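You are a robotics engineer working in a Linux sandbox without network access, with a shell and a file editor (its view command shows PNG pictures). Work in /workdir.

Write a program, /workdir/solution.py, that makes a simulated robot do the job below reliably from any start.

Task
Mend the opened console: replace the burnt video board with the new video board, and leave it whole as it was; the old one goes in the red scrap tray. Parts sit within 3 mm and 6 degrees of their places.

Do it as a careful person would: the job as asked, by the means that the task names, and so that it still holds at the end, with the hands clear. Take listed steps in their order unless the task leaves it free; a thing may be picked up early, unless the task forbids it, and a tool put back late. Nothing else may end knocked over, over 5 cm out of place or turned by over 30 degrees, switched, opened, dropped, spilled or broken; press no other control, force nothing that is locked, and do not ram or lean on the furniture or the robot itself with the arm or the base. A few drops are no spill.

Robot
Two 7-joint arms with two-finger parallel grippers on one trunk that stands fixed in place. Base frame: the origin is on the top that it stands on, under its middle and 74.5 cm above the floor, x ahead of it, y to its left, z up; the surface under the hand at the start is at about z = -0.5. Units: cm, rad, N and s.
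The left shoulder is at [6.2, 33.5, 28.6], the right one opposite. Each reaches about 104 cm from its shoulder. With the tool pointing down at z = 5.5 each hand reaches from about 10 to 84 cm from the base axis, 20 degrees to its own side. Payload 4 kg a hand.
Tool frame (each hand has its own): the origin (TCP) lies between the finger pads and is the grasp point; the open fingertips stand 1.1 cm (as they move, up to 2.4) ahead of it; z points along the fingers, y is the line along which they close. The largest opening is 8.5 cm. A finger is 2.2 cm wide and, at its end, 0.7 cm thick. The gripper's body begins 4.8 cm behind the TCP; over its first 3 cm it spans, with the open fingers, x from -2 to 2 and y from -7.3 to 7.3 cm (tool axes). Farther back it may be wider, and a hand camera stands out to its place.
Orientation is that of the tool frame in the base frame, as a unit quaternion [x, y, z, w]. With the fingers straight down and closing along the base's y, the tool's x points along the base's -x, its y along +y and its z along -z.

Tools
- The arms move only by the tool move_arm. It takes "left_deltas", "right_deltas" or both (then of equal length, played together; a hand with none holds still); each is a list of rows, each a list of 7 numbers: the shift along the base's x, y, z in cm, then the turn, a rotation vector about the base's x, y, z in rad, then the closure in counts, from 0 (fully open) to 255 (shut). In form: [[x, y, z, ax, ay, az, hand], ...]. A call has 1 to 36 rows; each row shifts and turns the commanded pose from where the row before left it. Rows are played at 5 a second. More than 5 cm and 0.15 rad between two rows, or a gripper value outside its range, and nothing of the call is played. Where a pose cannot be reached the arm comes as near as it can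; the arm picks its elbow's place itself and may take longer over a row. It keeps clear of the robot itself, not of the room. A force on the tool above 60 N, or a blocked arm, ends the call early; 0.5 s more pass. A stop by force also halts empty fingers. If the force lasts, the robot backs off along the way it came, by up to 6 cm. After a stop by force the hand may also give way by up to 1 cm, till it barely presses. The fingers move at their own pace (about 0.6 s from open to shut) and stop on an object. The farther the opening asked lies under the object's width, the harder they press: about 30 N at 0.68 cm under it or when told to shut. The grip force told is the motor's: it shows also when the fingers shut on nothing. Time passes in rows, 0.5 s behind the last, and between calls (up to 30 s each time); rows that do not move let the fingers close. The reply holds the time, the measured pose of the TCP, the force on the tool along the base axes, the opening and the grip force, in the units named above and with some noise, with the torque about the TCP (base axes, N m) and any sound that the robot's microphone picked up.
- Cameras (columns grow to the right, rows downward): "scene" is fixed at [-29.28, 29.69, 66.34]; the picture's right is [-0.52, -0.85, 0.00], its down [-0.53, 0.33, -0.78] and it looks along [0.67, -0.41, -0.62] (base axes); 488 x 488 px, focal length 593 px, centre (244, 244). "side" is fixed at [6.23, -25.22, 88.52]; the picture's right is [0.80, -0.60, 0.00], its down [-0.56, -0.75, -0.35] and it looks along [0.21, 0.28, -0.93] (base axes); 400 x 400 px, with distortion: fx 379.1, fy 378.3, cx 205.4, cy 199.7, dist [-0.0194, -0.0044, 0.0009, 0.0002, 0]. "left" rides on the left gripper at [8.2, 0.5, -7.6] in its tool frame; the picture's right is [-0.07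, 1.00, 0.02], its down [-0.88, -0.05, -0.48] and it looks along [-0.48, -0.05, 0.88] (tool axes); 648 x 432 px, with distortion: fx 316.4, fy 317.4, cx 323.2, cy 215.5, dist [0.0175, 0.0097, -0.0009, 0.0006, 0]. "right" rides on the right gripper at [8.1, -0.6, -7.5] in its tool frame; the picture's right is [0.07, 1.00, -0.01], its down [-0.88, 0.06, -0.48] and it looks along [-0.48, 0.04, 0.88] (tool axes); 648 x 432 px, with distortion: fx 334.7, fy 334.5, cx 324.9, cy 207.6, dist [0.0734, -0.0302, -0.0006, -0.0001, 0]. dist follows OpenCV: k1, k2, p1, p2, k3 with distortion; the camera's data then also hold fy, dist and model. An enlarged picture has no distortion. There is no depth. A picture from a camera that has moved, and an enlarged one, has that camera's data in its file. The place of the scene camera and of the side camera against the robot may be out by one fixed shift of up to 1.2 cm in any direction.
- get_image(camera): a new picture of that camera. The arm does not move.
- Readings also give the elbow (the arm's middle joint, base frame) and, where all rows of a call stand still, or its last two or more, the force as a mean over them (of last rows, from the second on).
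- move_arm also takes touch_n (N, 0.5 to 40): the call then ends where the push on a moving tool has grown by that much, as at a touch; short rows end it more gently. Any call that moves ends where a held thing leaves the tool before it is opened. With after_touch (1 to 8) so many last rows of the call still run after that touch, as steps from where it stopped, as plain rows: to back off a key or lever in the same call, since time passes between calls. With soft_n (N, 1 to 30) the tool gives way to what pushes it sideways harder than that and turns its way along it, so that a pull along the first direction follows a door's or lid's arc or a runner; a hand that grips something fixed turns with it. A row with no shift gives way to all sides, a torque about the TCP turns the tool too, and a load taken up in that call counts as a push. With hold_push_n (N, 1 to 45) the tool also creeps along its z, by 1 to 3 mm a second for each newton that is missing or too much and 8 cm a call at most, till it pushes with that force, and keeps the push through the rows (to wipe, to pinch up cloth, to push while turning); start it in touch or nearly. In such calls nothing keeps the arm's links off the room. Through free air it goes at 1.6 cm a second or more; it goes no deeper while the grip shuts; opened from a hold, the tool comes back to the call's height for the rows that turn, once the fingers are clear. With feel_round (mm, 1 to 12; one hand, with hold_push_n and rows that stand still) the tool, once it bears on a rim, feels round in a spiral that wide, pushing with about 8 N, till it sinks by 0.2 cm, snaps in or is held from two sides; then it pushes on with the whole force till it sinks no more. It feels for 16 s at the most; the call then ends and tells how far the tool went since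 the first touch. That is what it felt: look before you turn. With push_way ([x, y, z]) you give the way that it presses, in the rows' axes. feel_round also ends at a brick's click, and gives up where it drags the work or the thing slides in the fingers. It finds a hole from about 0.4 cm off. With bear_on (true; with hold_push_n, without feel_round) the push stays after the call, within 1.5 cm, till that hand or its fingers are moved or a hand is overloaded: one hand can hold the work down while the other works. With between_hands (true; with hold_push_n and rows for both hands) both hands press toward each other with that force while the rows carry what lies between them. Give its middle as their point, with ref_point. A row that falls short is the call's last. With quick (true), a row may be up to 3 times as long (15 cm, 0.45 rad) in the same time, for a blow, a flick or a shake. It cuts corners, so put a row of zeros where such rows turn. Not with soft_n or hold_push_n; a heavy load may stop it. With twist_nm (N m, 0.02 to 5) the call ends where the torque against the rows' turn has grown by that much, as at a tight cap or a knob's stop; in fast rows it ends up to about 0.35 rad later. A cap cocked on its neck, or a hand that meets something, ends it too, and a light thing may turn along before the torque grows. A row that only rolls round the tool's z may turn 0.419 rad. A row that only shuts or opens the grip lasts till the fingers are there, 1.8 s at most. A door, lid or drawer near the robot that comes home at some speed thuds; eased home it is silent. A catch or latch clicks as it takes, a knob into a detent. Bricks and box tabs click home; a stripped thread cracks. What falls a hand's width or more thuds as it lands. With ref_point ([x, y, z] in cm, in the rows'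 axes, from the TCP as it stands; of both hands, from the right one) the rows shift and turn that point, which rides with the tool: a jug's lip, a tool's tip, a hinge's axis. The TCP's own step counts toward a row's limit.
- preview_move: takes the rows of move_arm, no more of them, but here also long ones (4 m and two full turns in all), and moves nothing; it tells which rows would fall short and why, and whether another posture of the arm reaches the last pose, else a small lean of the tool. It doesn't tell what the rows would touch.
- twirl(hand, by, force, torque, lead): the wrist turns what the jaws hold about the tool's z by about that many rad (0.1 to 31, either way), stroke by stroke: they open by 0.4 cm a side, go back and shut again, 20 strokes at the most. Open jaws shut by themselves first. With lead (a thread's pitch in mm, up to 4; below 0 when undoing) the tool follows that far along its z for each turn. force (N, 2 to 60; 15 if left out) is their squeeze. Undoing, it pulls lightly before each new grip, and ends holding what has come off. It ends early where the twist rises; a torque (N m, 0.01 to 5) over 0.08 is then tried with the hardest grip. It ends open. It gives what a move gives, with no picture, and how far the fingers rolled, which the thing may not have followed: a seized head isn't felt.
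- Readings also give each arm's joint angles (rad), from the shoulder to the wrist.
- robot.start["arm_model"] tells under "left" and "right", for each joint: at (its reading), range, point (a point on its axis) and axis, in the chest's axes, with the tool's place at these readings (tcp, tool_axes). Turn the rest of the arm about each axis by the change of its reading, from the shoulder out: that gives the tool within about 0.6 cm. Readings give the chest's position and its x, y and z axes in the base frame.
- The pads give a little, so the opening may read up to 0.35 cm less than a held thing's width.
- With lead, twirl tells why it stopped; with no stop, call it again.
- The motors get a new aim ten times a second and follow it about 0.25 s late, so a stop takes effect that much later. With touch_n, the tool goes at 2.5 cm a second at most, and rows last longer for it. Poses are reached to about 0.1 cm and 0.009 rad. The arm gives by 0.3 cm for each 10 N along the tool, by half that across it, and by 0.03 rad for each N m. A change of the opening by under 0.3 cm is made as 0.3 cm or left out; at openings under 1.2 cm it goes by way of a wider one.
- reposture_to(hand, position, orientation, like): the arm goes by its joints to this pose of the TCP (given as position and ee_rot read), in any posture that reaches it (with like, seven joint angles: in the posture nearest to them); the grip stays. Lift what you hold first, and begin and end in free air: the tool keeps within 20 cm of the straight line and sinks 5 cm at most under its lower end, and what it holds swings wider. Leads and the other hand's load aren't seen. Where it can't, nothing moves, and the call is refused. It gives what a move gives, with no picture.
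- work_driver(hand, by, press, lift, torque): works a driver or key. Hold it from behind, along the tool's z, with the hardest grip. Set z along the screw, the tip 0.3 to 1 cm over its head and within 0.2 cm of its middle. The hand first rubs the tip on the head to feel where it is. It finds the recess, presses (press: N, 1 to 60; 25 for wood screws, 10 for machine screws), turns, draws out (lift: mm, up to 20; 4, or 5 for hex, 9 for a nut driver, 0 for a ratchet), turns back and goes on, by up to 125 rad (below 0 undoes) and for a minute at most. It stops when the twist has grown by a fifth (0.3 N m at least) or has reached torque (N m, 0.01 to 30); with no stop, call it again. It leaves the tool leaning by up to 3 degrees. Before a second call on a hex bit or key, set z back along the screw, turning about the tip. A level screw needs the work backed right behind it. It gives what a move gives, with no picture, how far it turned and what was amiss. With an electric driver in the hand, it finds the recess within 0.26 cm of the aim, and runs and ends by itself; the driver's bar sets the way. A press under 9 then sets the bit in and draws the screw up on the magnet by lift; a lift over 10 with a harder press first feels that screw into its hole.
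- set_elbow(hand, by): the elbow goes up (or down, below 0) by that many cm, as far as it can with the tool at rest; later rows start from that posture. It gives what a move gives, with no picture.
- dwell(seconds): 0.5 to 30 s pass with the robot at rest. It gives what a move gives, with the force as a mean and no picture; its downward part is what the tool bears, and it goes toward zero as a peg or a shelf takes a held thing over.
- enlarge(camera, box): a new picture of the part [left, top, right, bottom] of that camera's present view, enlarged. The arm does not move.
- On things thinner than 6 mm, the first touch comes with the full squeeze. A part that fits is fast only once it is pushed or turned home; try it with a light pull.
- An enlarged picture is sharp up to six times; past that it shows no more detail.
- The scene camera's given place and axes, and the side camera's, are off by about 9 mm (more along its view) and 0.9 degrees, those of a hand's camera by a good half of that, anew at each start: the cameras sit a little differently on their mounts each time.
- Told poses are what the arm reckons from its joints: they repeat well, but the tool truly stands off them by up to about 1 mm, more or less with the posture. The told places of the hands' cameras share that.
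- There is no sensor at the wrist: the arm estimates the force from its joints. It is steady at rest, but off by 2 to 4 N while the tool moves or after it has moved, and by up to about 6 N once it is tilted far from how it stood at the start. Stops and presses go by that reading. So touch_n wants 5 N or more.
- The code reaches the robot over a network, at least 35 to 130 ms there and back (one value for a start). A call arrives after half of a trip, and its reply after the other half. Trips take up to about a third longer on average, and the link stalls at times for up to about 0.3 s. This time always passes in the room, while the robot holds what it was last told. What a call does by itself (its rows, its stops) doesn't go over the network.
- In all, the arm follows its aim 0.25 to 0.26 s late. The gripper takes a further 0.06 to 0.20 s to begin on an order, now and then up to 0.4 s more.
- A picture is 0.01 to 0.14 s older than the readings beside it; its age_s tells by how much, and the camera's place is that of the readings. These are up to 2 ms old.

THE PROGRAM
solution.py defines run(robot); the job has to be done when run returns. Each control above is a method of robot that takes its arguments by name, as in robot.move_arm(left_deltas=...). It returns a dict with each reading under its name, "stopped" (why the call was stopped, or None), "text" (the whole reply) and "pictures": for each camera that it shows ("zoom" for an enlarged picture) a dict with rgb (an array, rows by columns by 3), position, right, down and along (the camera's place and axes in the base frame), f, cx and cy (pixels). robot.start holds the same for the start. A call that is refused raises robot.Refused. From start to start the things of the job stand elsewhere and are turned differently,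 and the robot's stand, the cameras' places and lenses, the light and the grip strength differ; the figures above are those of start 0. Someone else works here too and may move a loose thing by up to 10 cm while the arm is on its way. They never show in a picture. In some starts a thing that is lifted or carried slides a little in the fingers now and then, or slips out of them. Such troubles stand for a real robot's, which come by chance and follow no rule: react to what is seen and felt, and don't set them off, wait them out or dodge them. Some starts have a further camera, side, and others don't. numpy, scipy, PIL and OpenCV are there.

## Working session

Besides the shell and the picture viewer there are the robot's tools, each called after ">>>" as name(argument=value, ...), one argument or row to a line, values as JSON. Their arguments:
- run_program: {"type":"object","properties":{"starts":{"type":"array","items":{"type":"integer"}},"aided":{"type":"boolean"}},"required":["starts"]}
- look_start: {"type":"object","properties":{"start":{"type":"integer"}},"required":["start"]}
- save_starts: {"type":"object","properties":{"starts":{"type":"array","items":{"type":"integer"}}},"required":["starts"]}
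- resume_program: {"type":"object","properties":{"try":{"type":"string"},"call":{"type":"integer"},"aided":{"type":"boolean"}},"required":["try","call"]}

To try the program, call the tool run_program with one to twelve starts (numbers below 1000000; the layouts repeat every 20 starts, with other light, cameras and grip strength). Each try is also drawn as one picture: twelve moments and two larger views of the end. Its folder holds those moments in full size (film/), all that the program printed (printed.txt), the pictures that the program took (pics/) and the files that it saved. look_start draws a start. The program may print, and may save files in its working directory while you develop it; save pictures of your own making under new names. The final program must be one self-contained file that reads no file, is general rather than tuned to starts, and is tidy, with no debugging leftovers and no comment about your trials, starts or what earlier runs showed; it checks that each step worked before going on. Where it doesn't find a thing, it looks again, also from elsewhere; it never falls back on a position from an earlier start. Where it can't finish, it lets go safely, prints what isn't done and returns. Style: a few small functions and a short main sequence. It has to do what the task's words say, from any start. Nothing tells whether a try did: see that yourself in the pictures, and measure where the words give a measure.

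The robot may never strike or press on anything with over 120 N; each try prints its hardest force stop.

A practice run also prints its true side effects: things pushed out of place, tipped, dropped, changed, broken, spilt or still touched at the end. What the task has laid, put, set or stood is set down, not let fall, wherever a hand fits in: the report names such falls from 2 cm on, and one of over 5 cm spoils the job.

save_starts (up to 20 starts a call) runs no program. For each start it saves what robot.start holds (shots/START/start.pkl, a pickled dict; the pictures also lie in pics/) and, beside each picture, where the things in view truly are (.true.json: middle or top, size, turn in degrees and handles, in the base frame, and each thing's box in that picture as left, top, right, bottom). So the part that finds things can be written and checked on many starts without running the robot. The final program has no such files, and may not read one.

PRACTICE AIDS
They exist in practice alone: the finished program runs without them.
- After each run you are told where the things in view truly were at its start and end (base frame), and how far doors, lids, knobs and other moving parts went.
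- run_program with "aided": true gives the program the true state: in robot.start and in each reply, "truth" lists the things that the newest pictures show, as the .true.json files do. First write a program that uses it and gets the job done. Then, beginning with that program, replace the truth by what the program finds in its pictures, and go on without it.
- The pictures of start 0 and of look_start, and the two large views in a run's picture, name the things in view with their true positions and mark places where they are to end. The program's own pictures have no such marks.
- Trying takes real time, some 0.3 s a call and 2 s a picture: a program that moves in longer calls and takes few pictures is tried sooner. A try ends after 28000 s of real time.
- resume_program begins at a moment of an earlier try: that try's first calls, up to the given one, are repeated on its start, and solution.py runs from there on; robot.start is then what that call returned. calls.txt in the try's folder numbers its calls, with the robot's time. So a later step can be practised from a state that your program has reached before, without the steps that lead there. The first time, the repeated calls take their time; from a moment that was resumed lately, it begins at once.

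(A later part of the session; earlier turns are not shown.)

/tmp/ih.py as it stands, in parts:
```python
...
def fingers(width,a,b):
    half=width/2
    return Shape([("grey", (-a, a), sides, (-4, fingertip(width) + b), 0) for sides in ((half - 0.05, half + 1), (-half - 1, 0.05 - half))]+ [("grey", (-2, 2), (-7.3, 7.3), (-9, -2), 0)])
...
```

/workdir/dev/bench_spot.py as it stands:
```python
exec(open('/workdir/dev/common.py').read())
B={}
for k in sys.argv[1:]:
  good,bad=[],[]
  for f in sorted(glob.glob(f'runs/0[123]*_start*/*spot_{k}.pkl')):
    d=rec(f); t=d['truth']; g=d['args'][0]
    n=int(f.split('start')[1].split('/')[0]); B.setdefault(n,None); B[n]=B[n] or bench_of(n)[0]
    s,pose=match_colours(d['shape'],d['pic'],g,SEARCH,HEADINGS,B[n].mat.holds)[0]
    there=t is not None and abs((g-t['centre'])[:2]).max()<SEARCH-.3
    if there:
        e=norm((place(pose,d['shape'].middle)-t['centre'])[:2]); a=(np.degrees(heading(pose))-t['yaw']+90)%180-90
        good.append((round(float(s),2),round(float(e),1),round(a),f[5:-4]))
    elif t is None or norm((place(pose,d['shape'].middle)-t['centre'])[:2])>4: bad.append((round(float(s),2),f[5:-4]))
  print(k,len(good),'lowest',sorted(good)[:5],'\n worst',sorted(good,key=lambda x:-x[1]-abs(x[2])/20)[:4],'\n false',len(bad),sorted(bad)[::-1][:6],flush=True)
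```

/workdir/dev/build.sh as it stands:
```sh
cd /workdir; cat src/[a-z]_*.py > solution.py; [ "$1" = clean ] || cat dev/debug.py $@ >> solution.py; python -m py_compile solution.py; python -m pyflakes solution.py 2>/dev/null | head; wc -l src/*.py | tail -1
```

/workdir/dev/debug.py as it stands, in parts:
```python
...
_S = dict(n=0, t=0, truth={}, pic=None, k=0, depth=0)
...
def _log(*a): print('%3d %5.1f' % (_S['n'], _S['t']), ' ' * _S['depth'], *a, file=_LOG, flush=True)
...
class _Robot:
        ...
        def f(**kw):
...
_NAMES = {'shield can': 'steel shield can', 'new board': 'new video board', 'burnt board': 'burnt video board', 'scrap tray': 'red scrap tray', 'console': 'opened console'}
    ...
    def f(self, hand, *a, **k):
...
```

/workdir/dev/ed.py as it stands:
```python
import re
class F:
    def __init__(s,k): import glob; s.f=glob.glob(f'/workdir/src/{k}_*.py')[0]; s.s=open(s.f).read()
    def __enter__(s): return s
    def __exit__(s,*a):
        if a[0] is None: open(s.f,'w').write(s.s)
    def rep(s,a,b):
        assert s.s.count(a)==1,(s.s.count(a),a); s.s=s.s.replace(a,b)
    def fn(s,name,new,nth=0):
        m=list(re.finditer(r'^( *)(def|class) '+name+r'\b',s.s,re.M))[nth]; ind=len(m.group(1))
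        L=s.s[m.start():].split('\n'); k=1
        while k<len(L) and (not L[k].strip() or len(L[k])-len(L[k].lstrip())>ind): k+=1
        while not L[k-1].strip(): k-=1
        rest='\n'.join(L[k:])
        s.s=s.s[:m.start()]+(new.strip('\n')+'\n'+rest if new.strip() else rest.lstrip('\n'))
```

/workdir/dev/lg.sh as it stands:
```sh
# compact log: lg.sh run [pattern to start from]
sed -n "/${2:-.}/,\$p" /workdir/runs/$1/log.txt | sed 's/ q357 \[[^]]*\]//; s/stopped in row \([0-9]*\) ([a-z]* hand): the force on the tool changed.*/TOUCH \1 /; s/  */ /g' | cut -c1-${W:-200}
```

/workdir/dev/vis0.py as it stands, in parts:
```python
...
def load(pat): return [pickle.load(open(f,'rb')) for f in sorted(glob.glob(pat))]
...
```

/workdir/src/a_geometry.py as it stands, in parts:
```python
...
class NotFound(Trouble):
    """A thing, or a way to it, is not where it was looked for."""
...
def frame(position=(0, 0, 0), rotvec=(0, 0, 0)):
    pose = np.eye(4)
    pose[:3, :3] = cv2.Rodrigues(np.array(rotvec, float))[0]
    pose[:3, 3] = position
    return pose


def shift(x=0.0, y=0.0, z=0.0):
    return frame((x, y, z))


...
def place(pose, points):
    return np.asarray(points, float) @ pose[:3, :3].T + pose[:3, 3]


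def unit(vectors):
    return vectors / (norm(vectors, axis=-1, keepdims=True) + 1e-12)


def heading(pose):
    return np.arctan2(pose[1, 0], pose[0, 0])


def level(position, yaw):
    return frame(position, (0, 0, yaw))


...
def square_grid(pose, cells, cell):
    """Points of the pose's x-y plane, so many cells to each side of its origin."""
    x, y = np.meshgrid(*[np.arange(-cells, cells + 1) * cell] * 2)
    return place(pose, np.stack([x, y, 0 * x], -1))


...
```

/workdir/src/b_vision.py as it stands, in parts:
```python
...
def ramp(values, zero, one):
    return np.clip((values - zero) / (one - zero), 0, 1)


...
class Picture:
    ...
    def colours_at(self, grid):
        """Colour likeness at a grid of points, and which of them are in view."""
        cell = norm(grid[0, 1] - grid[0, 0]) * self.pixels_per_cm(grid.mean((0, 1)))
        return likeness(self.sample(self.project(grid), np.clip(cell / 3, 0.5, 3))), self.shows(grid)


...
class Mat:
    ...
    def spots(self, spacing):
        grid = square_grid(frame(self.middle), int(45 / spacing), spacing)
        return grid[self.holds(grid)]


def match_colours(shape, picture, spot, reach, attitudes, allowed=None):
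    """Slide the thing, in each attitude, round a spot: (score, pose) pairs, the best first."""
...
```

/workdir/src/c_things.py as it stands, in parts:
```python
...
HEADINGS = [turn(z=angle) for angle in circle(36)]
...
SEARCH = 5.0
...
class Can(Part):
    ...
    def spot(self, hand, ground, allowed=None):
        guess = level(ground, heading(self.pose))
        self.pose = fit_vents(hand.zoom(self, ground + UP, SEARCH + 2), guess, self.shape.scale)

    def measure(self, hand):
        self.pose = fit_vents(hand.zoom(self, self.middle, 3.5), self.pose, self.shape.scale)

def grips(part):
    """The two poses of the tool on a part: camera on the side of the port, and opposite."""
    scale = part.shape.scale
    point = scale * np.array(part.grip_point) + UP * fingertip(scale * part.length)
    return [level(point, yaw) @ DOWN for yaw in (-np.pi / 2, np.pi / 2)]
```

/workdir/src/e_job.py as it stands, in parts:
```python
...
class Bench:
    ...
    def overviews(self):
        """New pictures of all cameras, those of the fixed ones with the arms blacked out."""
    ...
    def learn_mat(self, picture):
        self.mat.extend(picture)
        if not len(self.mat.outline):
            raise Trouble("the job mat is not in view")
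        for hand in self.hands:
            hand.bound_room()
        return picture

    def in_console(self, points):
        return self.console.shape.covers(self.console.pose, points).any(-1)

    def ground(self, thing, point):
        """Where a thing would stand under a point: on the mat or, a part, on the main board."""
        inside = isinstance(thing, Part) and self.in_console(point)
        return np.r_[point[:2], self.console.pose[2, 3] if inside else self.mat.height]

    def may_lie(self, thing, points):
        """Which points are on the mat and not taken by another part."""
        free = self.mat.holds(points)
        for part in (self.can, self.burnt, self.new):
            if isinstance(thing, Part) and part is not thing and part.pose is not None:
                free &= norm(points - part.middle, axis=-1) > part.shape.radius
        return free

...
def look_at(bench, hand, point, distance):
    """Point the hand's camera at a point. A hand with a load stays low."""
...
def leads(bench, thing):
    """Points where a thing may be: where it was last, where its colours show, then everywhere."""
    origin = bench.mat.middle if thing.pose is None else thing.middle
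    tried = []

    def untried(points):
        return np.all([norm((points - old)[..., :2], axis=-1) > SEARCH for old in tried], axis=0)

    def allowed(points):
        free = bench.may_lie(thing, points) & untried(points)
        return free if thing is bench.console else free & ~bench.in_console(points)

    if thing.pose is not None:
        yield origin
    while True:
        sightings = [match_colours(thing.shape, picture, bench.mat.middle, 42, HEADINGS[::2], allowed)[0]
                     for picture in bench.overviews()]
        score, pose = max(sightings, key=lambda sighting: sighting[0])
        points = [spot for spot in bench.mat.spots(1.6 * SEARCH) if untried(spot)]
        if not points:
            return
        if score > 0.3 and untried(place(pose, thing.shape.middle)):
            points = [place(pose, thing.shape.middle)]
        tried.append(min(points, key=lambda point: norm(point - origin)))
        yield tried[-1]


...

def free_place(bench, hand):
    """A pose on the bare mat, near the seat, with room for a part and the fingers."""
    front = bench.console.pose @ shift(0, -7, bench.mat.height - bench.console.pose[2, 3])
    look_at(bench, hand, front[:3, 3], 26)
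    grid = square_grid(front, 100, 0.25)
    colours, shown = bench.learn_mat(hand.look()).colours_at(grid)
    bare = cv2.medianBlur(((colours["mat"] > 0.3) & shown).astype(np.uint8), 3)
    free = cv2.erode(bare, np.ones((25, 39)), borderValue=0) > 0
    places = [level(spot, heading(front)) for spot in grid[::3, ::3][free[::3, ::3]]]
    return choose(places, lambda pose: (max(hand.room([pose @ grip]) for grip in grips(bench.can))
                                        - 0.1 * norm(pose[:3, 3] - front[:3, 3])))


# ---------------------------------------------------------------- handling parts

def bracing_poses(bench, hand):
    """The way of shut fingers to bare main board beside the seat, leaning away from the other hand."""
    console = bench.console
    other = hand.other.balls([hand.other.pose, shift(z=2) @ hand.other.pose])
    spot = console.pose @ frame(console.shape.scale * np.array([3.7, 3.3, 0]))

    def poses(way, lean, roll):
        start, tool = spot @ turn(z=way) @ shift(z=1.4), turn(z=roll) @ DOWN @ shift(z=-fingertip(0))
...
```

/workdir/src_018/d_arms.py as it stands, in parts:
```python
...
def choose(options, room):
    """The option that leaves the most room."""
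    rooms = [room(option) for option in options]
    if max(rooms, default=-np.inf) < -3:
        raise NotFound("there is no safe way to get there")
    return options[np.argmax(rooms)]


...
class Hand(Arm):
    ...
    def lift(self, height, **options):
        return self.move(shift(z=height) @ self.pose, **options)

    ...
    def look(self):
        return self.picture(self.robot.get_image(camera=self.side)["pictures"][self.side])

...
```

View /tmp/a.png

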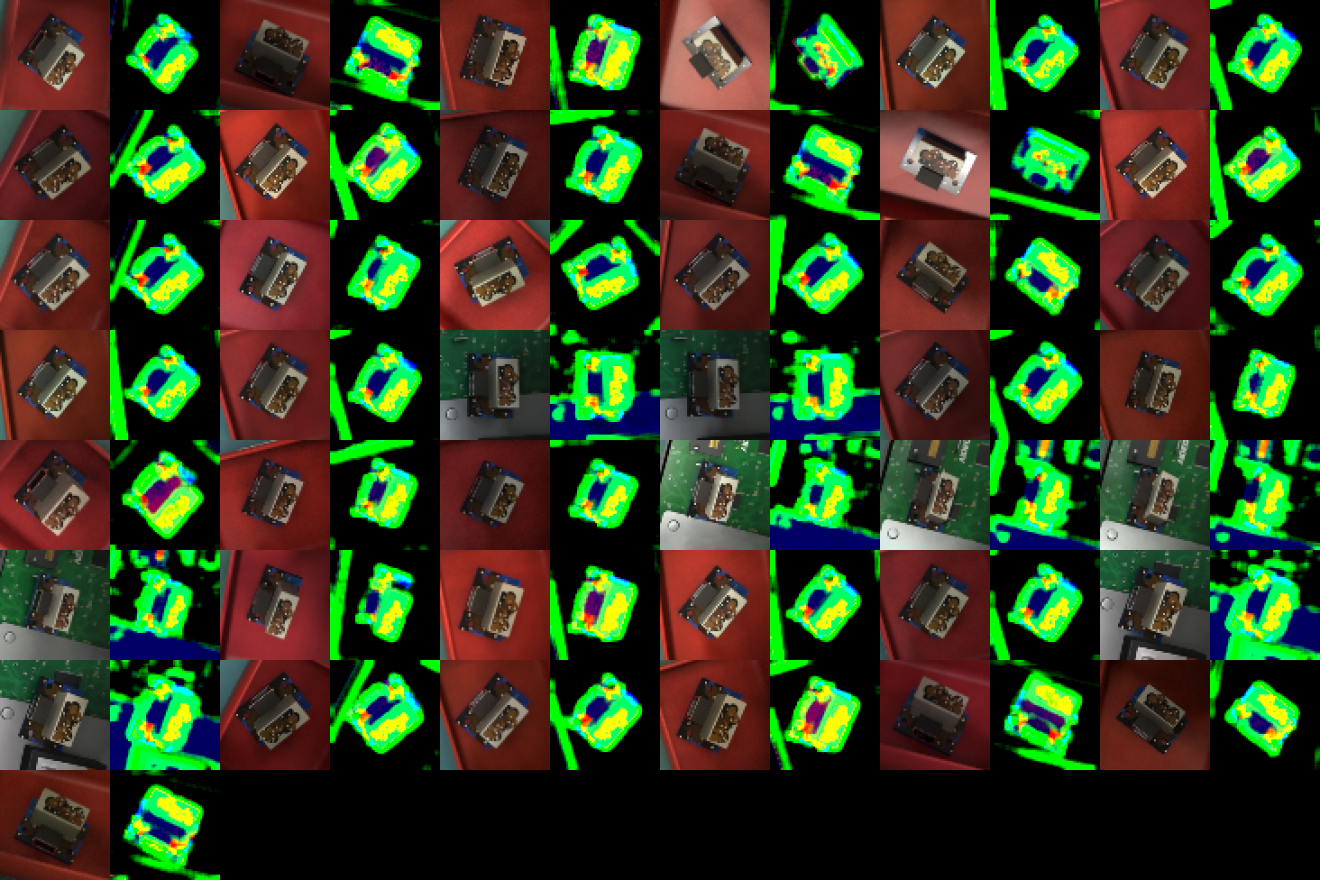

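```bash
cd /workdir; cat > /tmp/e.py <<'E'
import sys; sys.path.insert(0,'/workdir/dev')
from ed import F
with F('b') as f:
    f.fn('likeness','''
def likeness(rgb):
    """How much each pixel looks like each named colour, from 0 to 1."""
    r, g, b = np.log(np.float32(rgb) + 8).transpose(2, 0, 1)
    cool, bluish, light = g - r, b - g, g - np.median(g)
    plain = ramp(abs(cool), 0.25, 0.13)
    mottled = ramp(cv2.blur(abs(g - cv2.blur(g, (3, 3))), (5, 5)), 0.04, 0.08)
    grey = plain * ramp(abs(bluish + 0.05), 0.35, 0.2)
    cream = plain * ramp(abs(bluish + 0.2), 0.3, 0.15) * ramp(light, -0.9, -0.4)
    pale = np.maximum(cream, grey * ramp(light, -0.2, 0.2))
    green = 0.4 * ramp(cool, 0, 0.1) + 0.6 * ramp(cool, 0.1, 0.3) * ramp(bluish, -0.1, -0.25)
    blue = ramp(bluish - 0.25 * cool, 0.04, 0.2) * ramp(cool, -0.3, -0.15)
    red = ramp(cool, -0.35, -0.55) * ramp(bluish - cool, 0, 0.15)
    brown = ramp(cool, -0.08, -0.2) * ramp(bluish - 0.5 * cool, 0.05, -0.05) * (1 - red)
    return {
        "mat": ramp(cool, 0.12, 0.2) * ramp(abs(bluish), 0.28, 0.2),
        "green": np.maximum(green, 0.4 * pale),  # glare turns a circuit board pale
        "blue": np.maximum(blue, 0.4 * pale),
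        "yellow": ramp(bluish, -0.65, -0.9) * ramp(abs(cool + 0.1), 0.35, 0.25),
        "charred": np.maximum.reduce([brown, blue, 0.8 * grey]) * (0.3 + 0.7 * mottled),
        "blotched": np.maximum(brown, 0.5 * grey) * mottled,
        "red": red, "grey": grey, "cream": cream, "pale": pale, "mottled": mottled,
    }
''')
    f.fn('roughness','')
E
python /tmp/e.py;  python dev/bench_spot.py burnt; sed -n 1,12p src/b_vision.py
```

```text
burnt 43 lowest [(0.36, 0.3, -3, '014_start18/214_spot_burnt'), (0.46, 0.1, 4, '017_start11/196_spot_burnt'), (0.69, 0.7, 4, '020_start31/179_spot_burnt'), (0.72, 0.4, -1, '020_start20/870_spot_burnt'), (0.72, 0.6, 0, '018_start9/171_spot_burnt')] 
 worst [(0.69, 0.7, 4, '020_start31/179_spot_burnt'), (0.84, 0.6, 4, '017_start11/170_spot_burnt'), (0.92, 0.6, 4, '020_start51/180_spot_burnt'), (0.9, 0.5, 4, '013_start0/123_spot_burnt')] 
 false 65 [(0.73, '020_start20/513_spot_burnt'), (0.72, '020_start20/365_spot_burnt'), (0.65, '020_start20/752_spot_burnt'), (0.64, '020_start20/468_spot_burnt'), (0.63, '020_start20/704_spot_burnt'), (0.58, '020_start20/729_spot_burnt')]
# ---------------------------------------------------------------- pictures

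def ramp(values, zero, one):
    return np.clip((values - zero) / (one - zero), 0, 1)


def likeness(rgb):
    """How much each pixel looks like each named colour, from 0 to 1."""
    r, g, b = np.log(np.float32(rgb) + 8).transpose(2, 0, 1)
    cool, bluish, light = g - r, b - g, g - np.median(g)
    plain = ramp(abs(cool), 0.25, 0.13)
    mottled = ramp(cv2.blur(abs(g - cv2.blur(g, (3, 3))), (5, 5)), 0.04, 0.08)
```

```bash
cd /workdir; cat > /tmp/e.py <<'E'
import sys; sys.path.insert(0,'/workdir/dev')
from ed import F
with F('e') as f:
    f.fn('free_place','''
def free_place(bench, hand):
    """A pose on the bare mat, near the seat, with room for a part and the fingers."""
    seat = shift(z=bench.mat.height - bench.console.pose[2, 3]) @ bench.console.pose
    grid = square_grid(seat, 140, 0.25)

    def room(option):
        pose, spare = option
        return (max(hand.room([pose @ grip]) for grip in grips(bench.can)) + min(spare, 1.5)
                - 0.1 * norm(pose[:3, 3] - seat[:3, 3]))

    for point in place(seat, [(2, -7, 0), (14, -2, 0), (22, 6, 0), (-12, -7, 0)]):
        with suppress(NotFound):
            look_at(bench, hand, point, 26)
            colours, shown = bench.learn_mat(hand.look()).colours_at(grid)
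            bare = cv2.medianBlur(np.uint8((colours["mat"] > 0.3) & shown), 3)
            free = cv2.erode(bare, np.ones((25, 39)), borderValue=0)
            spare = 0.25 * cv2.distanceTransform(free, cv2.DIST_L2, 3)[::3, ::3]
            places = [level(spot, heading(seat)) for spot in grid[::3, ::3][spare > 0]]
            return choose(list(zip(places, spare[spare > 0])), room)[0]
    raise NotFound("there is no free place on the mat")
''')
    f.rep('''    if thing.pose is not None:
        yield origin
    while True:
        sightings = [match_colours(thing.shape, picture, bench.mat.middle, 42, HEADINGS[::2], allowed)[0]
                     for picture in bench.overviews()]
        score, pose = max(sightings, key=lambda sighting: sighting[0])
        points = [spot for spot in bench.mat.spots(1.6 * SEARCH) if untried(spot)]
        if not points:
            return
        if score > 0.3 and untried(place(pose, thing.shape.middle)):
            points = [place(pose, thing.shape.middle)]
        tried.append(min(points, key=lambda point: norm(point - origin)))
        yield tried[-1]
''','''    def sighting():
        score, pose = max((match_colours(thing.shape, picture, bench.mat.middle, 42, HEADINGS[::2], allowed)[0]
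                           for picture in bench.overviews()), key=lambda match: match[0])
        point = place(pose, thing.shape.middle)
        return [point] if score > 0.3 and untried(point) else []

    if seen:
        yield origin
    while points := sorted(filter(untried, bench.mat.spots(1.6 * SEARCH)), key=lambda p: norm(p - origin)):
        if not seen or norm(points[0] - origin) > 2 * SEARCH:
            points = sighting() + points
        tried.append(points[0])
        yield points[0]
''')
    f.rep('''    origin = bench.mat.middle if thing.pose is None else thing.middle
''','''    seen = thing.pose is not None
    origin = thing.middle if seen else bench.mat.middle
''')
    f.rep('where it was last, where its colours show, then everywhere','round where it was, where its colours show, everywhere')
E
python /tmp/e.py; for s in 21 24 38 51 25; do echo "== $s"; W=140 sh dev/lg.sh 020_start$s | grep "SPOT\|TROUBLE\|press_on" | grep -v "console" | awk '{k=$1" "$4; if(k!=p)print; p=k}' | head -24; done
```

```text
== 21
112 161.1 SPOT scrap tray None => [40.61 14.97 0.06] y-100.0 t0.0 [] TRUE d [-0.09 -0.13 0.06] y 79.0 t 0
144 209.1 SPOT scrap tray [40.61 14.97 0.06] y-100.0 t0.0 => [40.61 14.97 0.06] y-100.0 t0.0 [] TRUE d [-0.09 -0.13 0.06] y 79.0 t 0
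152 223.3 SPOT scrap tray [40.61 14.97 0.06] y-100.0 t0.0 => [40.61 14.97 0.06] y-100.0 t0.0 [] TRUE d [-0.09 -0.13 0.06] y 79.0 t 0
156 226.8 SPOT burnt board [39.92 14.78 0.48] y-72.3 t0.2 => [40.18 14.91 0.06] y-70.0 t0.0 [] TRUE d [ 0.18 0.21 -0.43] y -73.0 t 0
158 226.8 SPOT burnt board [39.92 14.78 0.48] y-72.3 t0.2 => [39.90 14.75 0.52] y-72.2 t0.0 [0.91] TRUE d [-0.1 0.05 0.03] y -73.0 t 0
173 249.3 SPOT new board None => [46.58 0.73 0.06] y170.0 t0.0 [] TRUE d [ 5.08 26.43 -0.03] y 135.0 t 0
174 249.3 SPOT new board None => the new board is not where it was expected [0.29 0.34 0.36 0.28 0.32 0.33 0.21 0.17 0.23 0.23 0.25 0.17 0.2
183 259.0 SPOT new board None => [45.91 -6.23 0.06] y10.0 t0.0 [] TRUE d [ 4.41 19.47 -0.03] y 135.0 t 0
184 259.0 SPOT new board None => the new board is not where it was expected [0.13 0.15 0.14 0.13 0.13 0.12 0.09 0.14 0.18 0.16 0.19 0.15 0.1
195 271.6 SPOT new board None => [22.22 -15.47 0.06] y-100.0 t0.0 [] TRUE d [-19.28 10.23 -0.03] y 135.0 t 0
196 271.6 SPOT new board None => the new board is not where it was expected [0.16 0.16 0.18 0.16 0.11 0.16 0.16 0.11 0.13 0.1 0.19 0.14 0.18
206 284.4 SPOT new board None => the new board is not where it was expected []
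217 294.7 SPOT new board None => [41.63 -25.91 0.06] y130.0 t0.0 [] TRUE d [ 0.13 -0.21 -0.03] y 135.0 t 0
219 294.7 SPOT new board None => [41.45 -25.69 0.26] y134.9 t0.0 [0.95] TRUE d [-0.05 0.01 0.17] y 135.0 t 0
262 379.1 > press_on_top left new board
290 421.5 SPOT shield can [23.23 -8.87 0.03] y-101.2 t0.1 => [21.19 -13.95 0.15] y-101.0 t0.1 [] TRUE d [-0. -0.05 0.07] y -101.0 t 0
== 24
121 161.5 SPOT scrap tray None => [32.76 29.03 0.74] y-60.0 t0.0 [] TRUE d [-0.14 -0.27 0.04] y 118.0 t 0
151 205.1 TROUBLE in carry the burnt board is not between the fingers
169 225.4 SPOT scrap tray [32.76 29.03 0.74] y-60.0 t0.0 => [32.76 29.03 0.74] y-60.0 t0.0 [] TRUE d [-0.14 -0.27 0.04] y 118.0 t 0
174 230.5 SPOT burnt board [31.77 10.25 5.18] y-68.9 t0.3 => [31.91 9.57 2.51] y-70.0 t0.0 [] TRUE d [ 0.21 0.17 -0.37] y -69.0 t 0
176 230.5 SPOT burnt board [31.77 10.25 5.18] y-68.9 t0.3 => [31.72 9.42 2.89] y-69.4 t0.0 [0.88] TRUE d [0.02 0.02 0.01] y -69.0 t 0
179 232.7 SPOT burnt board [31.72 9.42 2.89] y-69.4 t0.0 => [31.99 9.55 2.51] y-70.0 t0.0 [] TRUE d [ 0.29 0.15 -0.37] y -69.0 t 0
181 232.7 SPOT burnt board [31.72 9.42 2.89] y-69.4 t0.0 => [31.73 9.43 2.93] y-69.4 t0.0 [0.86] TRUE d [0.03 0.03 0.04] y -69.0 t 0
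197 251.0 SPOT scrap tray [32.76 29.03 0.74] y-60.0 t0.0 => [33.09 29.69 0.74] y-60.0 t0.0 [] TRUE d [0.19 0.39 0.04] y 118.0 t 0
205 264.7 SPOT scrap tray [33.09 29.69 0.74] y-60.0 t0.0 => [32.76 29.03 0.74] y-60.0 t0.0 [] TRUE d [-0.14 -0.27 0.04] y 118.0 t 0
209 269.0 SPOT burnt board [32.12 28.49 1.26] y-38.4 t2.5 => [32.27 28.73 0.74] y-40.0 t0.0 [] TRUE d [ 0.17 0.23 -0.44] y -39.0 t 0
211 269.0 SPOT burnt board [32.12 28.49 1.26] y-38.4 t2.5 => [32.13 28.42 1.19] y-38.6 t0.0 [0.79] TRUE d [ 0.03 -0.08 0.01] y -39.0 t 0
220 277.3 SPOT new board None => [47.16 -12.99 0.74] y-140.0 t0.0 [] TRUE d [-0.14 0.01 -0.04] y -143.0 t 0
222 277.3 SPOT new board None => [47.27 -13.01 0.76] y-143.0 t0.0 [0.86] TRUE d [-0.03 -0.01 -0.03] y -143.0 t 0
261 330.2 SPOT shield can [24.26 -0.04 0.72] y-77.9 t0.3 => [24.20 0.02 0.74] y-77.9 t0.1 [] TRUE d [-0.1 0.02 0.06] y -78.0 t 0
== 38
127 176.9 SPOT scrap tray None => [66.54 25.15 0.55] y-80.0 t0.0 [] TRUE d [-0.06 0.05 -0.15] y -78.0 t 0
160 224.2 SPOT scrap tray [66.54 25.15 0.55] y-80.0 t0.0 => [66.54 25.15 0.55] y-80.0 t0.0 [] TRUE d [-0.06 -0.05 -0.15] y -78.0 t 0
168 237.7 SPOT scrap tray [66.54 25.15 0.55] y-80.0 t0.0 => [66.54 25.15 0.55] y-80.0 t0.0 [] TRUE d [-0.06 -0.05 -0.15] y -78.0 t 0
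172 240.8 SPOT burnt board [66.22 25.73 1.37] y-142.5 t0.1 => [66.34 25.48 0.55] y-140.0 t0.0 [] TRUE d [ 0.14 -0.22 -0.49] y -142.0 t 0
174 240.8 SPOT burnt board [66.22 25.73 1.37] y-142.5 t0.1 => [66.20 25.71 0.89] y-142.4 t0.0 [0.95] TRUE d [-0. 0.01 -0.14] y -142.0 t 0
184 250.5 SPOT new board None => [34.85 0.97 0.55] y10.0 t0.0 [] TRUE d [-0.05 0.27 -0.09] y 9.0 t 0
186 250.5 SPOT new board None => [34.93 0.76 0.64] y8.9 t0.0 [0.87] TRUE d [0.03 0.06 0.01] y 9.0 t 0
199 268.7 TROUBLE in carry the new board is not between the fingers
224 296.9 SPOT new board [36.02 1.96 6.26] y26.8 t0.0 => [35.89 1.96 0.55] y20.0 t0.0 [] TRUE d [ 0.09 0.06 -0.09] y 25.0 t 0
226 296.9 SPOT new board [36.02 1.96 6.26] y26.8 t0.0 => [35.85 1.93 0.52] y24.5 t0.0 [0.98] TRUE d [ 0.05 0.03 -0.11] y 25.0 t 0
286 375.5 SPOT shield can [40.81 24.54 0.46] y-151.8 t0.2 => [40.83 24.60 0.44] y-151.7 t0.4 [] TRUE d [ 0.03 0.1 -0.22] y -152.0 t 0
== 51
129 191.2 SPOT scrap tray None => [73.85 10.20 0.56] y-170.0 t0.0 [] TRUE d [ 0.25 0. -0.14] y 15.0 t 0
166 245.9 SPOT scrap tray [73.85 10.20 0.56] y-170.0 t0.0 => [73.52 9.87 0.56] y-170.0 t0.0 [] TRUE d [-0.08 -0.43 -0.14] y 15.0 t 0
175 261.3 SPOT scrap tray [73.52 9.87 0.56] y-170.0 t0.0 => [73.85 9.87 0.56] y-170.0 t0.0 [] TRUE d [ 0.25 -0.43 -0.14] y 15.0 t 0
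180 266.7 SPOT burnt board [73.87 10.61 1.38] y-153.4 t5.7 => [74.06 10.10 0.56] y-150.0 t0.0 [] TRUE d [ 0.36 -0.5 -0.53] y -154.0 t 0
182 266.7 SPOT burnt board [73.87 10.61 1.38] y-153.4 t5.7 => [73.69 10.61 1.14] y-154.2 t0.0 [0.92] TRUE d [-0.01 0.01 0.05] y -154.0 t 0
192 278.4 SPOT new board None => [68.16 -9.11 0.56] y10.0 t0.0 [] TRUE d [ 32.76 -10.91 -0.83] y -54.0 t 0
193 278.4 SPOT new board None => the new board is not where it was expected [0.3 0.31 0.33 0.22 0.16 0.26 0.17 0.19 0.16 0.12 0.13 0.15 0.13
202 286.6 SPOT new board None => [58.59 -11.63 0.56] y10.0 t0.0 [] TRUE d [ 23.19 -13.43 -0.83] y -54.0 t 0
203 286.6 SPOT new board None => the new board is not where it was expected [0.09 0.17 0.14 0.15 0.08 0.13 0.12 0.13 0.27 0.13 0.15 0.15 0.1
214 297.3 SPOT new board None => [35.46 2.46 0.56] y-60.0 t0.0 [] TRUE d [ 0.06 0.66 -0.83] y -54.0 t 0
216 297.3 SPOT new board None => [35.32 1.73 1.41] y-53.8 t0.0 [0.4 0.99] TRUE d [-0.08 -0.07 0.02] y -54.0 t 0
263 386.6 SPOT shield can [45.70 15.27 0.61] y-163.5 t0.0 => [45.72 15.30 0.60] y-163.6 t0.2 [] TRUE d [ 0.02 -0. 0.01] y -164.0 t 0
== 25
114 146.1 SPOT scrap tray None => the scrap tray is not where it was expected []
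129 159.4 SPOT scrap tray None => the scrap tray is not where it was expected []
137 163.5 SPOT scrap tray None => [40.48 21.10 0.63] y-110.0 t0.0 [] TRUE d [-0.22 0.1 0.13] y 73.0 t 0
178 218.2 SPOT scrap tray [40.48 21.10 0.63] y-110.0 t0.0 => [40.81 20.76 0.63] y-110.0 t0.0 [] TRUE d [ 0.11 -0.24 0.13] y 73.0 t 0
186 232.0 SPOT scrap tray [40.81 20.76 0.63] y-110.0 t0.0 => [40.48 21.10 0.63] y-110.0 t0.0 [] TRUE d [-0.22 0.1 0.13] y 73.0 t 0
190 235.1 SPOT burnt board [40.02 20.61 1.07] y-48.9 t0.1 => [40.16 20.75 0.63] y-50.0 t0.0 [] TRUE d [ 0.16 0.05 -0.36] y -49.0 t 0
192 235.1 SPOT burnt board [40.02 20.61 1.07] y-48.9 t0.1 => [40.00 20.60 1.09] y-48.8 t0.0 [0.91] TRUE d [-0. -0.1 0.1] y -49.0 t 0
202 244.0 SPOT new board None => the new board is not where it was expected []
211 252.5 SPOT new board None => [37.71 -23.84 0.63] y-10.0 t0.0 [] TRUE d [-0.49 -0.04 -0.76] y -11.0 t 0
213 252.5 SPOT new board None => [38.20 -23.77 1.38] y-11.5 t0.0 [0.93] TRUE d [ 0. 0.03 -0.02] y -11.0 t 0
267 324.1 SPOT shield can [27.45 -9.50 0.61] y-81.0 t0.2 => [27.50 -9.47 0.56] y-81.2 t0.1 [] TRUE d [ 0. 0.03 -0.04] y -81.0 t 0
```

```bash
cd /workdir; cat > /tmp/e.py <<'E'
import sys; sys.path.insert(0,'/workdir/dev')
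from ed import F
with F('e') as f:
    f.fn('leads','''
def leads(bench, thing):
    """Points where a thing may be: where it was, where its colours show, and ever farther out."""
    origin, slack = (bench.mat.middle, np.inf) if thing.pose is None else (thing.middle, 2 * SEARCH)
    tried = []

    def distance(point):
        return norm(point - origin)

    def untried(points):
        return np.all([norm((points - old)[..., :2], axis=-1) > SEARCH for old in tried], axis=0)

    def allowed(points):
        free = bench.may_lie(thing, points) & untried(points)
        return free if thing is bench.console else free & ~bench.in_console(points)

    if thing.pose is not None:
        yield origin
    while spots := list(filter(untried, bench.mat.spots(1.6 * SEARCH))):
        matches = [match_colours(thing.shape, picture, bench.mat.middle, 42, HEADINGS[::2], allowed)
                   for picture in bench.overviews()]
        score, pose = max((found[0] for found in matches), key=lambda match: match[0])
        sighted, nearest = place(pose, thing.shape.middle), min(spots, key=distance)
        likely = score > 0.3 and untried(sighted) and distance(sighted) < distance(nearest) + slack
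        tried.append(sighted if likely else nearest)
        yield tried[-1]
''')
E
python /tmp/e.py; cat > dev/drop.py <<'E'

_rng = []
_done = set()
def carry(bench, hand, target, _g=carry):
    if not _rng: _rng.append(np.random.default_rng(int(abs(hand.camera_error[0, 3]) * 1e6)))
    key = (hand.load.name, len(bench.seated), bench.new in bench.seated)
    if key not in _done:
        _done.add(key); u = _rng[0].uniform(0.1, 0.95)
        mid = frame(u * (target[:3, 3] - hand.pose[:3, 3]) * (1, 1, 0)) @ hand.pose
        _log('DROP', hand.load.name, 'share %.2f' % u, 'console xy', place(inv(bench.console.pose), mid[:3, 3]))
        _g(bench, hand, mid)
        hand.robot.move_arm(**{hand.side + '_deltas': [[0] * 6 + [255 * (1 - (hand.width + .6) / 8.5)]] * 3})
        hand.lift(0.01, rest=3)
    return _g(bench, hand, target)
E
sh dev/build.sh dev/drop.py
```

```text
 1287 total
```

>>> run_program(
  starts=[26],
  aided=true,
)

```text
start 26: the program ran to its end; ended at 1350 s after 1319 calls; force stops 0; side effects: none; picture: runs/021_start26/film.png
truly, at the start (base frame, cm): new video board middle [42.0, -20.0, 1.1], turned 146.0 degrees; steel shield can middle [30.4, -4.0, 3.3], turned -104.0 degrees; red scrap tray top [41.3, 20.9, 0.8], turned -9.0 degrees; video board leaflet middle [63.5, -8.8, 12.9], turned -104.0 degrees; red scrap tray middle [41.3, 20.9, 1.5], turned 171.0 degrees; opened console middle [37.6, -0.3, 3.0], turned -104.0 degrees; teal job board middle [36.4, -2.8, 0.4], turned -103.0 degrees
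truly, at the end (base frame, cm): new video board middle [30.4, -3.9, 3.2], turned -104.0 degrees; steel shield can middle [19.4, -1.4, 1.3], turned -116.0 degrees; burnt video board middle [40.6, 20.4, 1.5], turned -49.0 degrees; red scrap tray top [41.3, 20.9, 0.8], turned -9.0 degrees; red scrap tray middle [41.3, 20.9, 1.5], turned 171.0 degrees; video board leaflet middle [63.5, -8.8, 12.9], turned -104.0 degrees; opened console middle [37.6, -0.3, 3.0], turned -104.0 degrees; teal job board middle [36.4, -2.8, 0.4], turned -103.0 degrees
Trouble: the shield can is not between the fingers.
Trouble: the burnt board is not between the fingers.
Trouble: the new board is not between the fingers.
Trouble: the shield can is not between the fingers.
Trouble: there is no safe way to get there.
Trouble: there is no safe way to get there.
Trouble: there is no safe way to get there.
Trouble: there is no safe way to get there.
Not done: put the shield can back
calls 1319 real 1669 s cpu 175
```

```bash
cd /workdir; W=170 sh dev/lg.sh 021_start26 | grep "DROP\|TROUBLE in [ftsc][iac][tkr]\|SPOT shield\|FAILED\|free_place\|heard" | awk '{k=$3" "$4" "$5" "$12" "$13; if(k!=p)print; p=k}' | head -70
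```

```text
 57 71.8 > free_place left
 71 89.5 choose free_place 8 room 3.2 0.0s
 93 132.6 move l [ 0.04 -0.05 0.3 ] -> [30.35, -4.01, 5.98] F [0.2, 0.5, -0.3] w 5.71 heard: pop
100 144.7 DROP shield can share 0.73 console xy [ 9.49 -4.32 4.7 ]
106 152.2 TROUBLE in take_off_can the shield can is not between the fingers
127 178.4 > free_place left
139 193.4 choose free_place 116 room 4.4 0.0s
150 205.6 SPOT shield can [24.02 -12.25 4.73] y-103.5 t0.1 => [24.88 -11.61 1.89] y-100.0 t24.2 [] TRUE d [-0.01 -0.04 0. ] y -100.0 t 24
213 297.0 move l [-0.01 -0.01 0.3 ] -> [31.09, -4.25, 7.09] F [0.8, 0.5, 0.5] w 3.4 heard: pop
220 306.2 DROP burnt board share 0.32 console xy [-8.57 2.04 5.1 ]
225 313.0 TROUBLE in scrap_burnt_board the burnt board is not between the fingers
329 429.2 DROP new board share 0.16 console xy [11.16 12.93 2.71]
334 435.5 TROUBLE in fit the new board is not between the fingers
392 504.6 move r [-0.03 -0.05 -0.3 ] -> [31.01, -4.17, 5.5] F [-4.4, -4.8, 29.5] w 3.4 heard: snap
401 514.6 SPOT shield can [24.69 -2.98 0.40] y-104.0 t0.3 => [24.72 -3.00 0.40] y-104.3 t0.2 [] TRUE d [ 0.02 -0.11 0.02] y -104.0 t 0
411 526.9 DROP shield can share 0.39 console xy [ 0.21 -2.59 2.72]
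416 533.4 TROUBLE in fit the shield can is not between the fingers
432 550.6 SPOT shield can [27.81 -3.69 4.79] y-104.4 t0.3 => the shield can is not where it was expected [] TRUE d [ 8.4 -2.29 4.6 ] y -116.0 t 168
615 706.3 SPOT shield can [27.81 -3.69 4.79] y-104.4 t0.3 => [58.33 -27.96 -12.60] y-126.9 t33.4 [] TRUE d [ 39.15 -25.99 -12.97] y -116.0 t 168
615 706.3 choose FAILED pick_up 4 -15.901172470518144
615 706.3 TROUBLE in fit there is no safe way to get there
634 728.9 choose FAILED best_view 48 -3.951639232134549
644 737.9 SPOT shield can [58.33 -27.96 -12.60] y-126.9 t33.4 => the shield can is not where it was expected [] TRUE d [ 39.15 -25.99 -12.97] y -116.0 t 168
692 772.5 SPOT shield can [58.33 -27.96 -12.60] y-126.9 t33.4 => [74.54 2.44 -8.71] y-117.9 t11.5 [] TRUE d [54.99 3.69 -8.92] y -116.0 t 168
692 772.5 choose FAILED pick_up 4 -20.18598321129325
692 772.5 TROUBLE in fit there is no safe way to get there
704 786.0 choose FAILED best_view 48 -10.902300344186788
714 794.4 SPOT shield can [74.54 2.44 -8.71] y-117.9 t11.5 => the shield can is not where it was expected [] TRUE d [54.99 3.69 -8.92] y -116.0 t 168
1026 1066.0 SPOT shield can [74.54 2.44 -8.71] y-117.9 t11.5 => [65.47 -25.24 -9.66] y-104.1 t60.3 [] TRUE d [ 45.13 -23.61 -10.41] y -116.0 t 168
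1026 1066.0 choose FAILED pick_up 4 -12.684857730622424
1026 1066.0 TROUBLE in fit there is no safe way to get there
1038 1079.7 choose FAILED best_view 48 -8.663402886867974
1048 1087.9 SPOT shield can [65.47 -25.24 -9.66] y-104.1 t60.3 => the shield can is not where it was expected [] TRUE d [ 45.13 -23.61 -10.41] y -116.0 t 168
1298 1320.7 choose FAILED best_view 48 -6.6946169464593845
1308 1333.4 SPOT shield can [65.47 -25.24 -9.66] y-104.1 t60.3 => the shield can is not where it was expected [] TRUE d [ 45.13 -23.61 -10.41] y -116.0 t 168
1317 1347.5 SPOT shield can [65.47 -25.24 -9.66] y-104.1 t60.3 => [62.24 -18.47 -12.81] y-93.8 t18.3 [] TRUE d [ 42.62 -17.34 -13.05] y -116.0 t 168
1317 1347.5 choose FAILED pick_up 4 -14.360082724304826
1317 1347.5 TROUBLE in fit there is no safe way to get there
```

View /workdir/runs/021_start26/film.png

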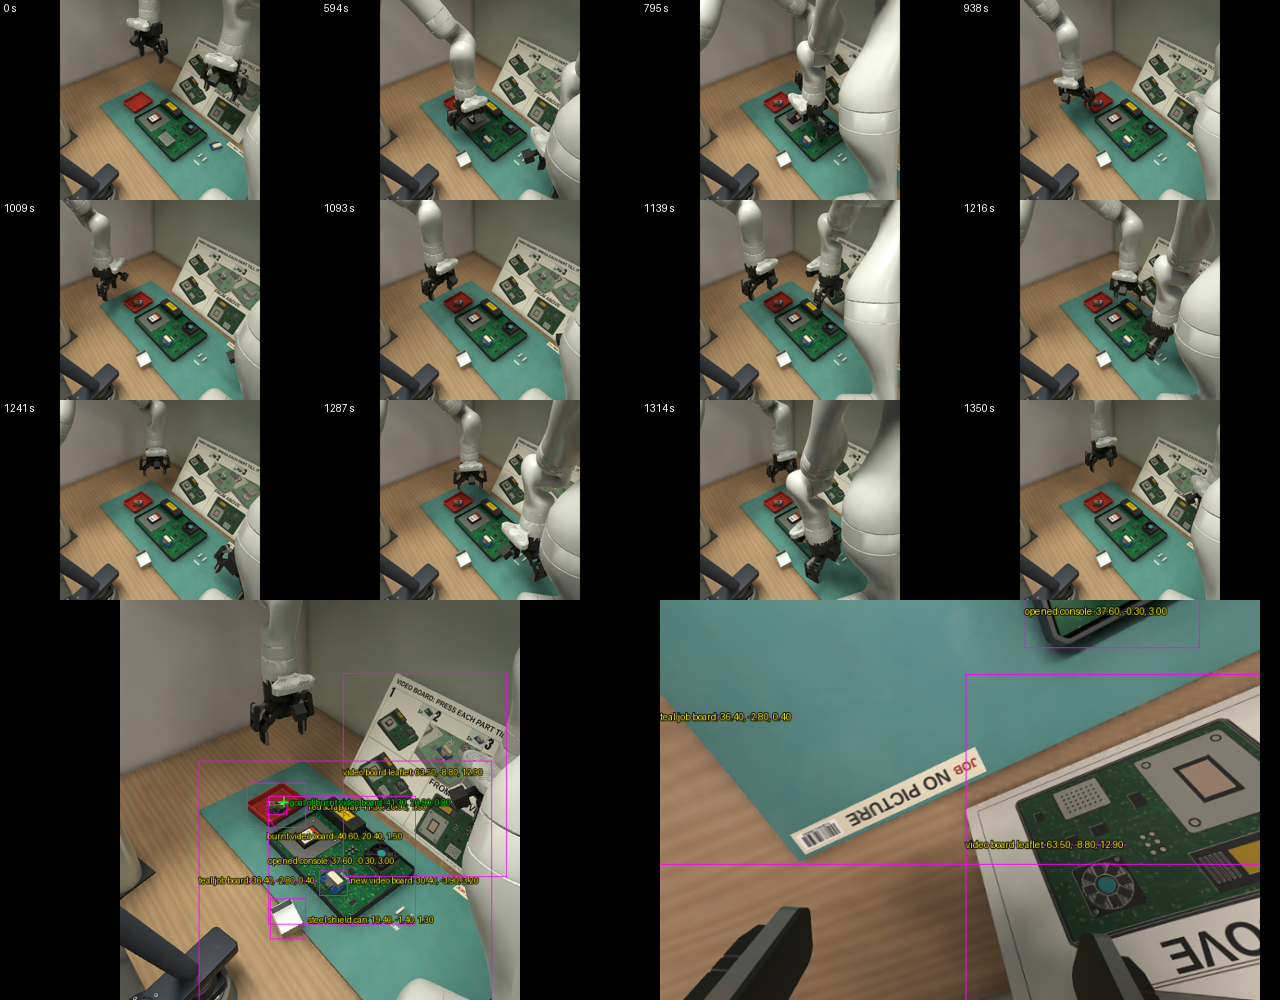

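```bash
cd /workdir; grep -n "not between" -B3 runs/020_start20/log.txt | head -5 | cut -c1-260; grep -n "not between" -B3 runs/020_start38/log.txt | head -4 | cut -c1-260; cat > /tmp/e.py <<'E'
import sys; sys.path.insert(0,'/workdir/dev')
from ed import F
with F('c') as f:
    f.rep('''SEARCH + 2), guess, self.shape.scale)
''','''SEARCH + 2), guess, self.shape.scale)
        if abs(self.pose[2, 3] - ground[2]) > 3.5:
            raise NotFound(f"this is only a picture of the {self.name}")
''')
E
python /tmp/e.py; cat > dev/drop.py <<'E'

import itertools as _it
_rng = []
_left = {('burnt board', False): 1, ('new board', False): 2, ('shield can', True): 2}
def carry(bench, hand, target, _g=carry):
    if not _rng: _rng.append(np.random.default_rng(int(abs(hand.camera_error[0, 3]) * 1e6)))
    key = (hand.load.name, bench.new in bench.seated)
    way = (target[:3, 3] - hand.pose[:3, 3]) * (1, 1, 0)
    if _left.get(key) and _sys._getframe(1).f_code.co_name != 'turn_upright':
        _left[key] -= 1; u = min(_rng[0].uniform(1.5, 9), norm(way) * _rng[0].uniform(.3, 1))
        mid = frame(u * unit(way)) @ hand.pose; name = hand.load.name
        _g(bench, hand, mid)
        hand.robot.move_arm(**{hand.side + '_deltas': [[0] * 6 + [255 * (1 - (hand.width + .6) / 8.5)]] * 3})
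        hand.robot.get_image(camera=hand.side); t = _S['truth'][_NAMES[name]]
        _log('DROP', name, 'after %.1f' % u, 'console xyz', place(inv(bench.console.pose), hand.load.pose[:3, 3]), 'landed', place(inv(bench.console.pose), t['centre']), 'tilt', t['tilt'])
        hand.lift(0.01, rest=3)
    return _g(bench, hand, target)
def leads(bench, thing, _g=leads):
    yield from _it.islice(_g(bench, thing), 7)
    raise SystemError('lost ' + thing.name)
def run(robot, _g=run):
    try: _g(robot)
    except SystemError as e: print(e)
E
sh dev/build.sh dev/drop.py
```

```text
161-137 190.6   > carry left
162-138 191.6    repo l dq 0.03 -> [25.23, -7.9, 7.32] F [1.4, -0.1, -0.3] w 3.0 q357 [ 0.02 -0.03  1.79] 
163-139 193.2    repo l dq 0.03 -> [24.71, 0.81, 7.37] F [0.5, -0.9, 0.1] w 0.0 q357 [-0.03  0.02  1.77] stopped (left hand): the held thing left the tool; the commanded pose is now the measured one
164:139 193.2    TROUBLE in carry the burnt board is not between the fingers
165:139 193.2   TROUBLE in scrap_burnt_board the burnt board is not between the fingers
242-197 265.1     > carry right
243-198 266.3      repo r dq 0.04 -> [34.95, 1.4, 9.14] F [1.2, 0.2, -0.9] w 3.2 q357 [ 0.04 -0.04 -2.24] 
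244-199 268.7      repo r dq 1.37 -> [35.71, 2.58, 9.2] F [1.5, 0.1, -1.1] w 0.0 q357 [ 0.04 -0.03 -1.94] stopped (right hand): the held thing left the tool; the commanded pose is now the measured one
245:199 268.7      TROUBLE in carry the new board is not between the fingers
 1289 total
```

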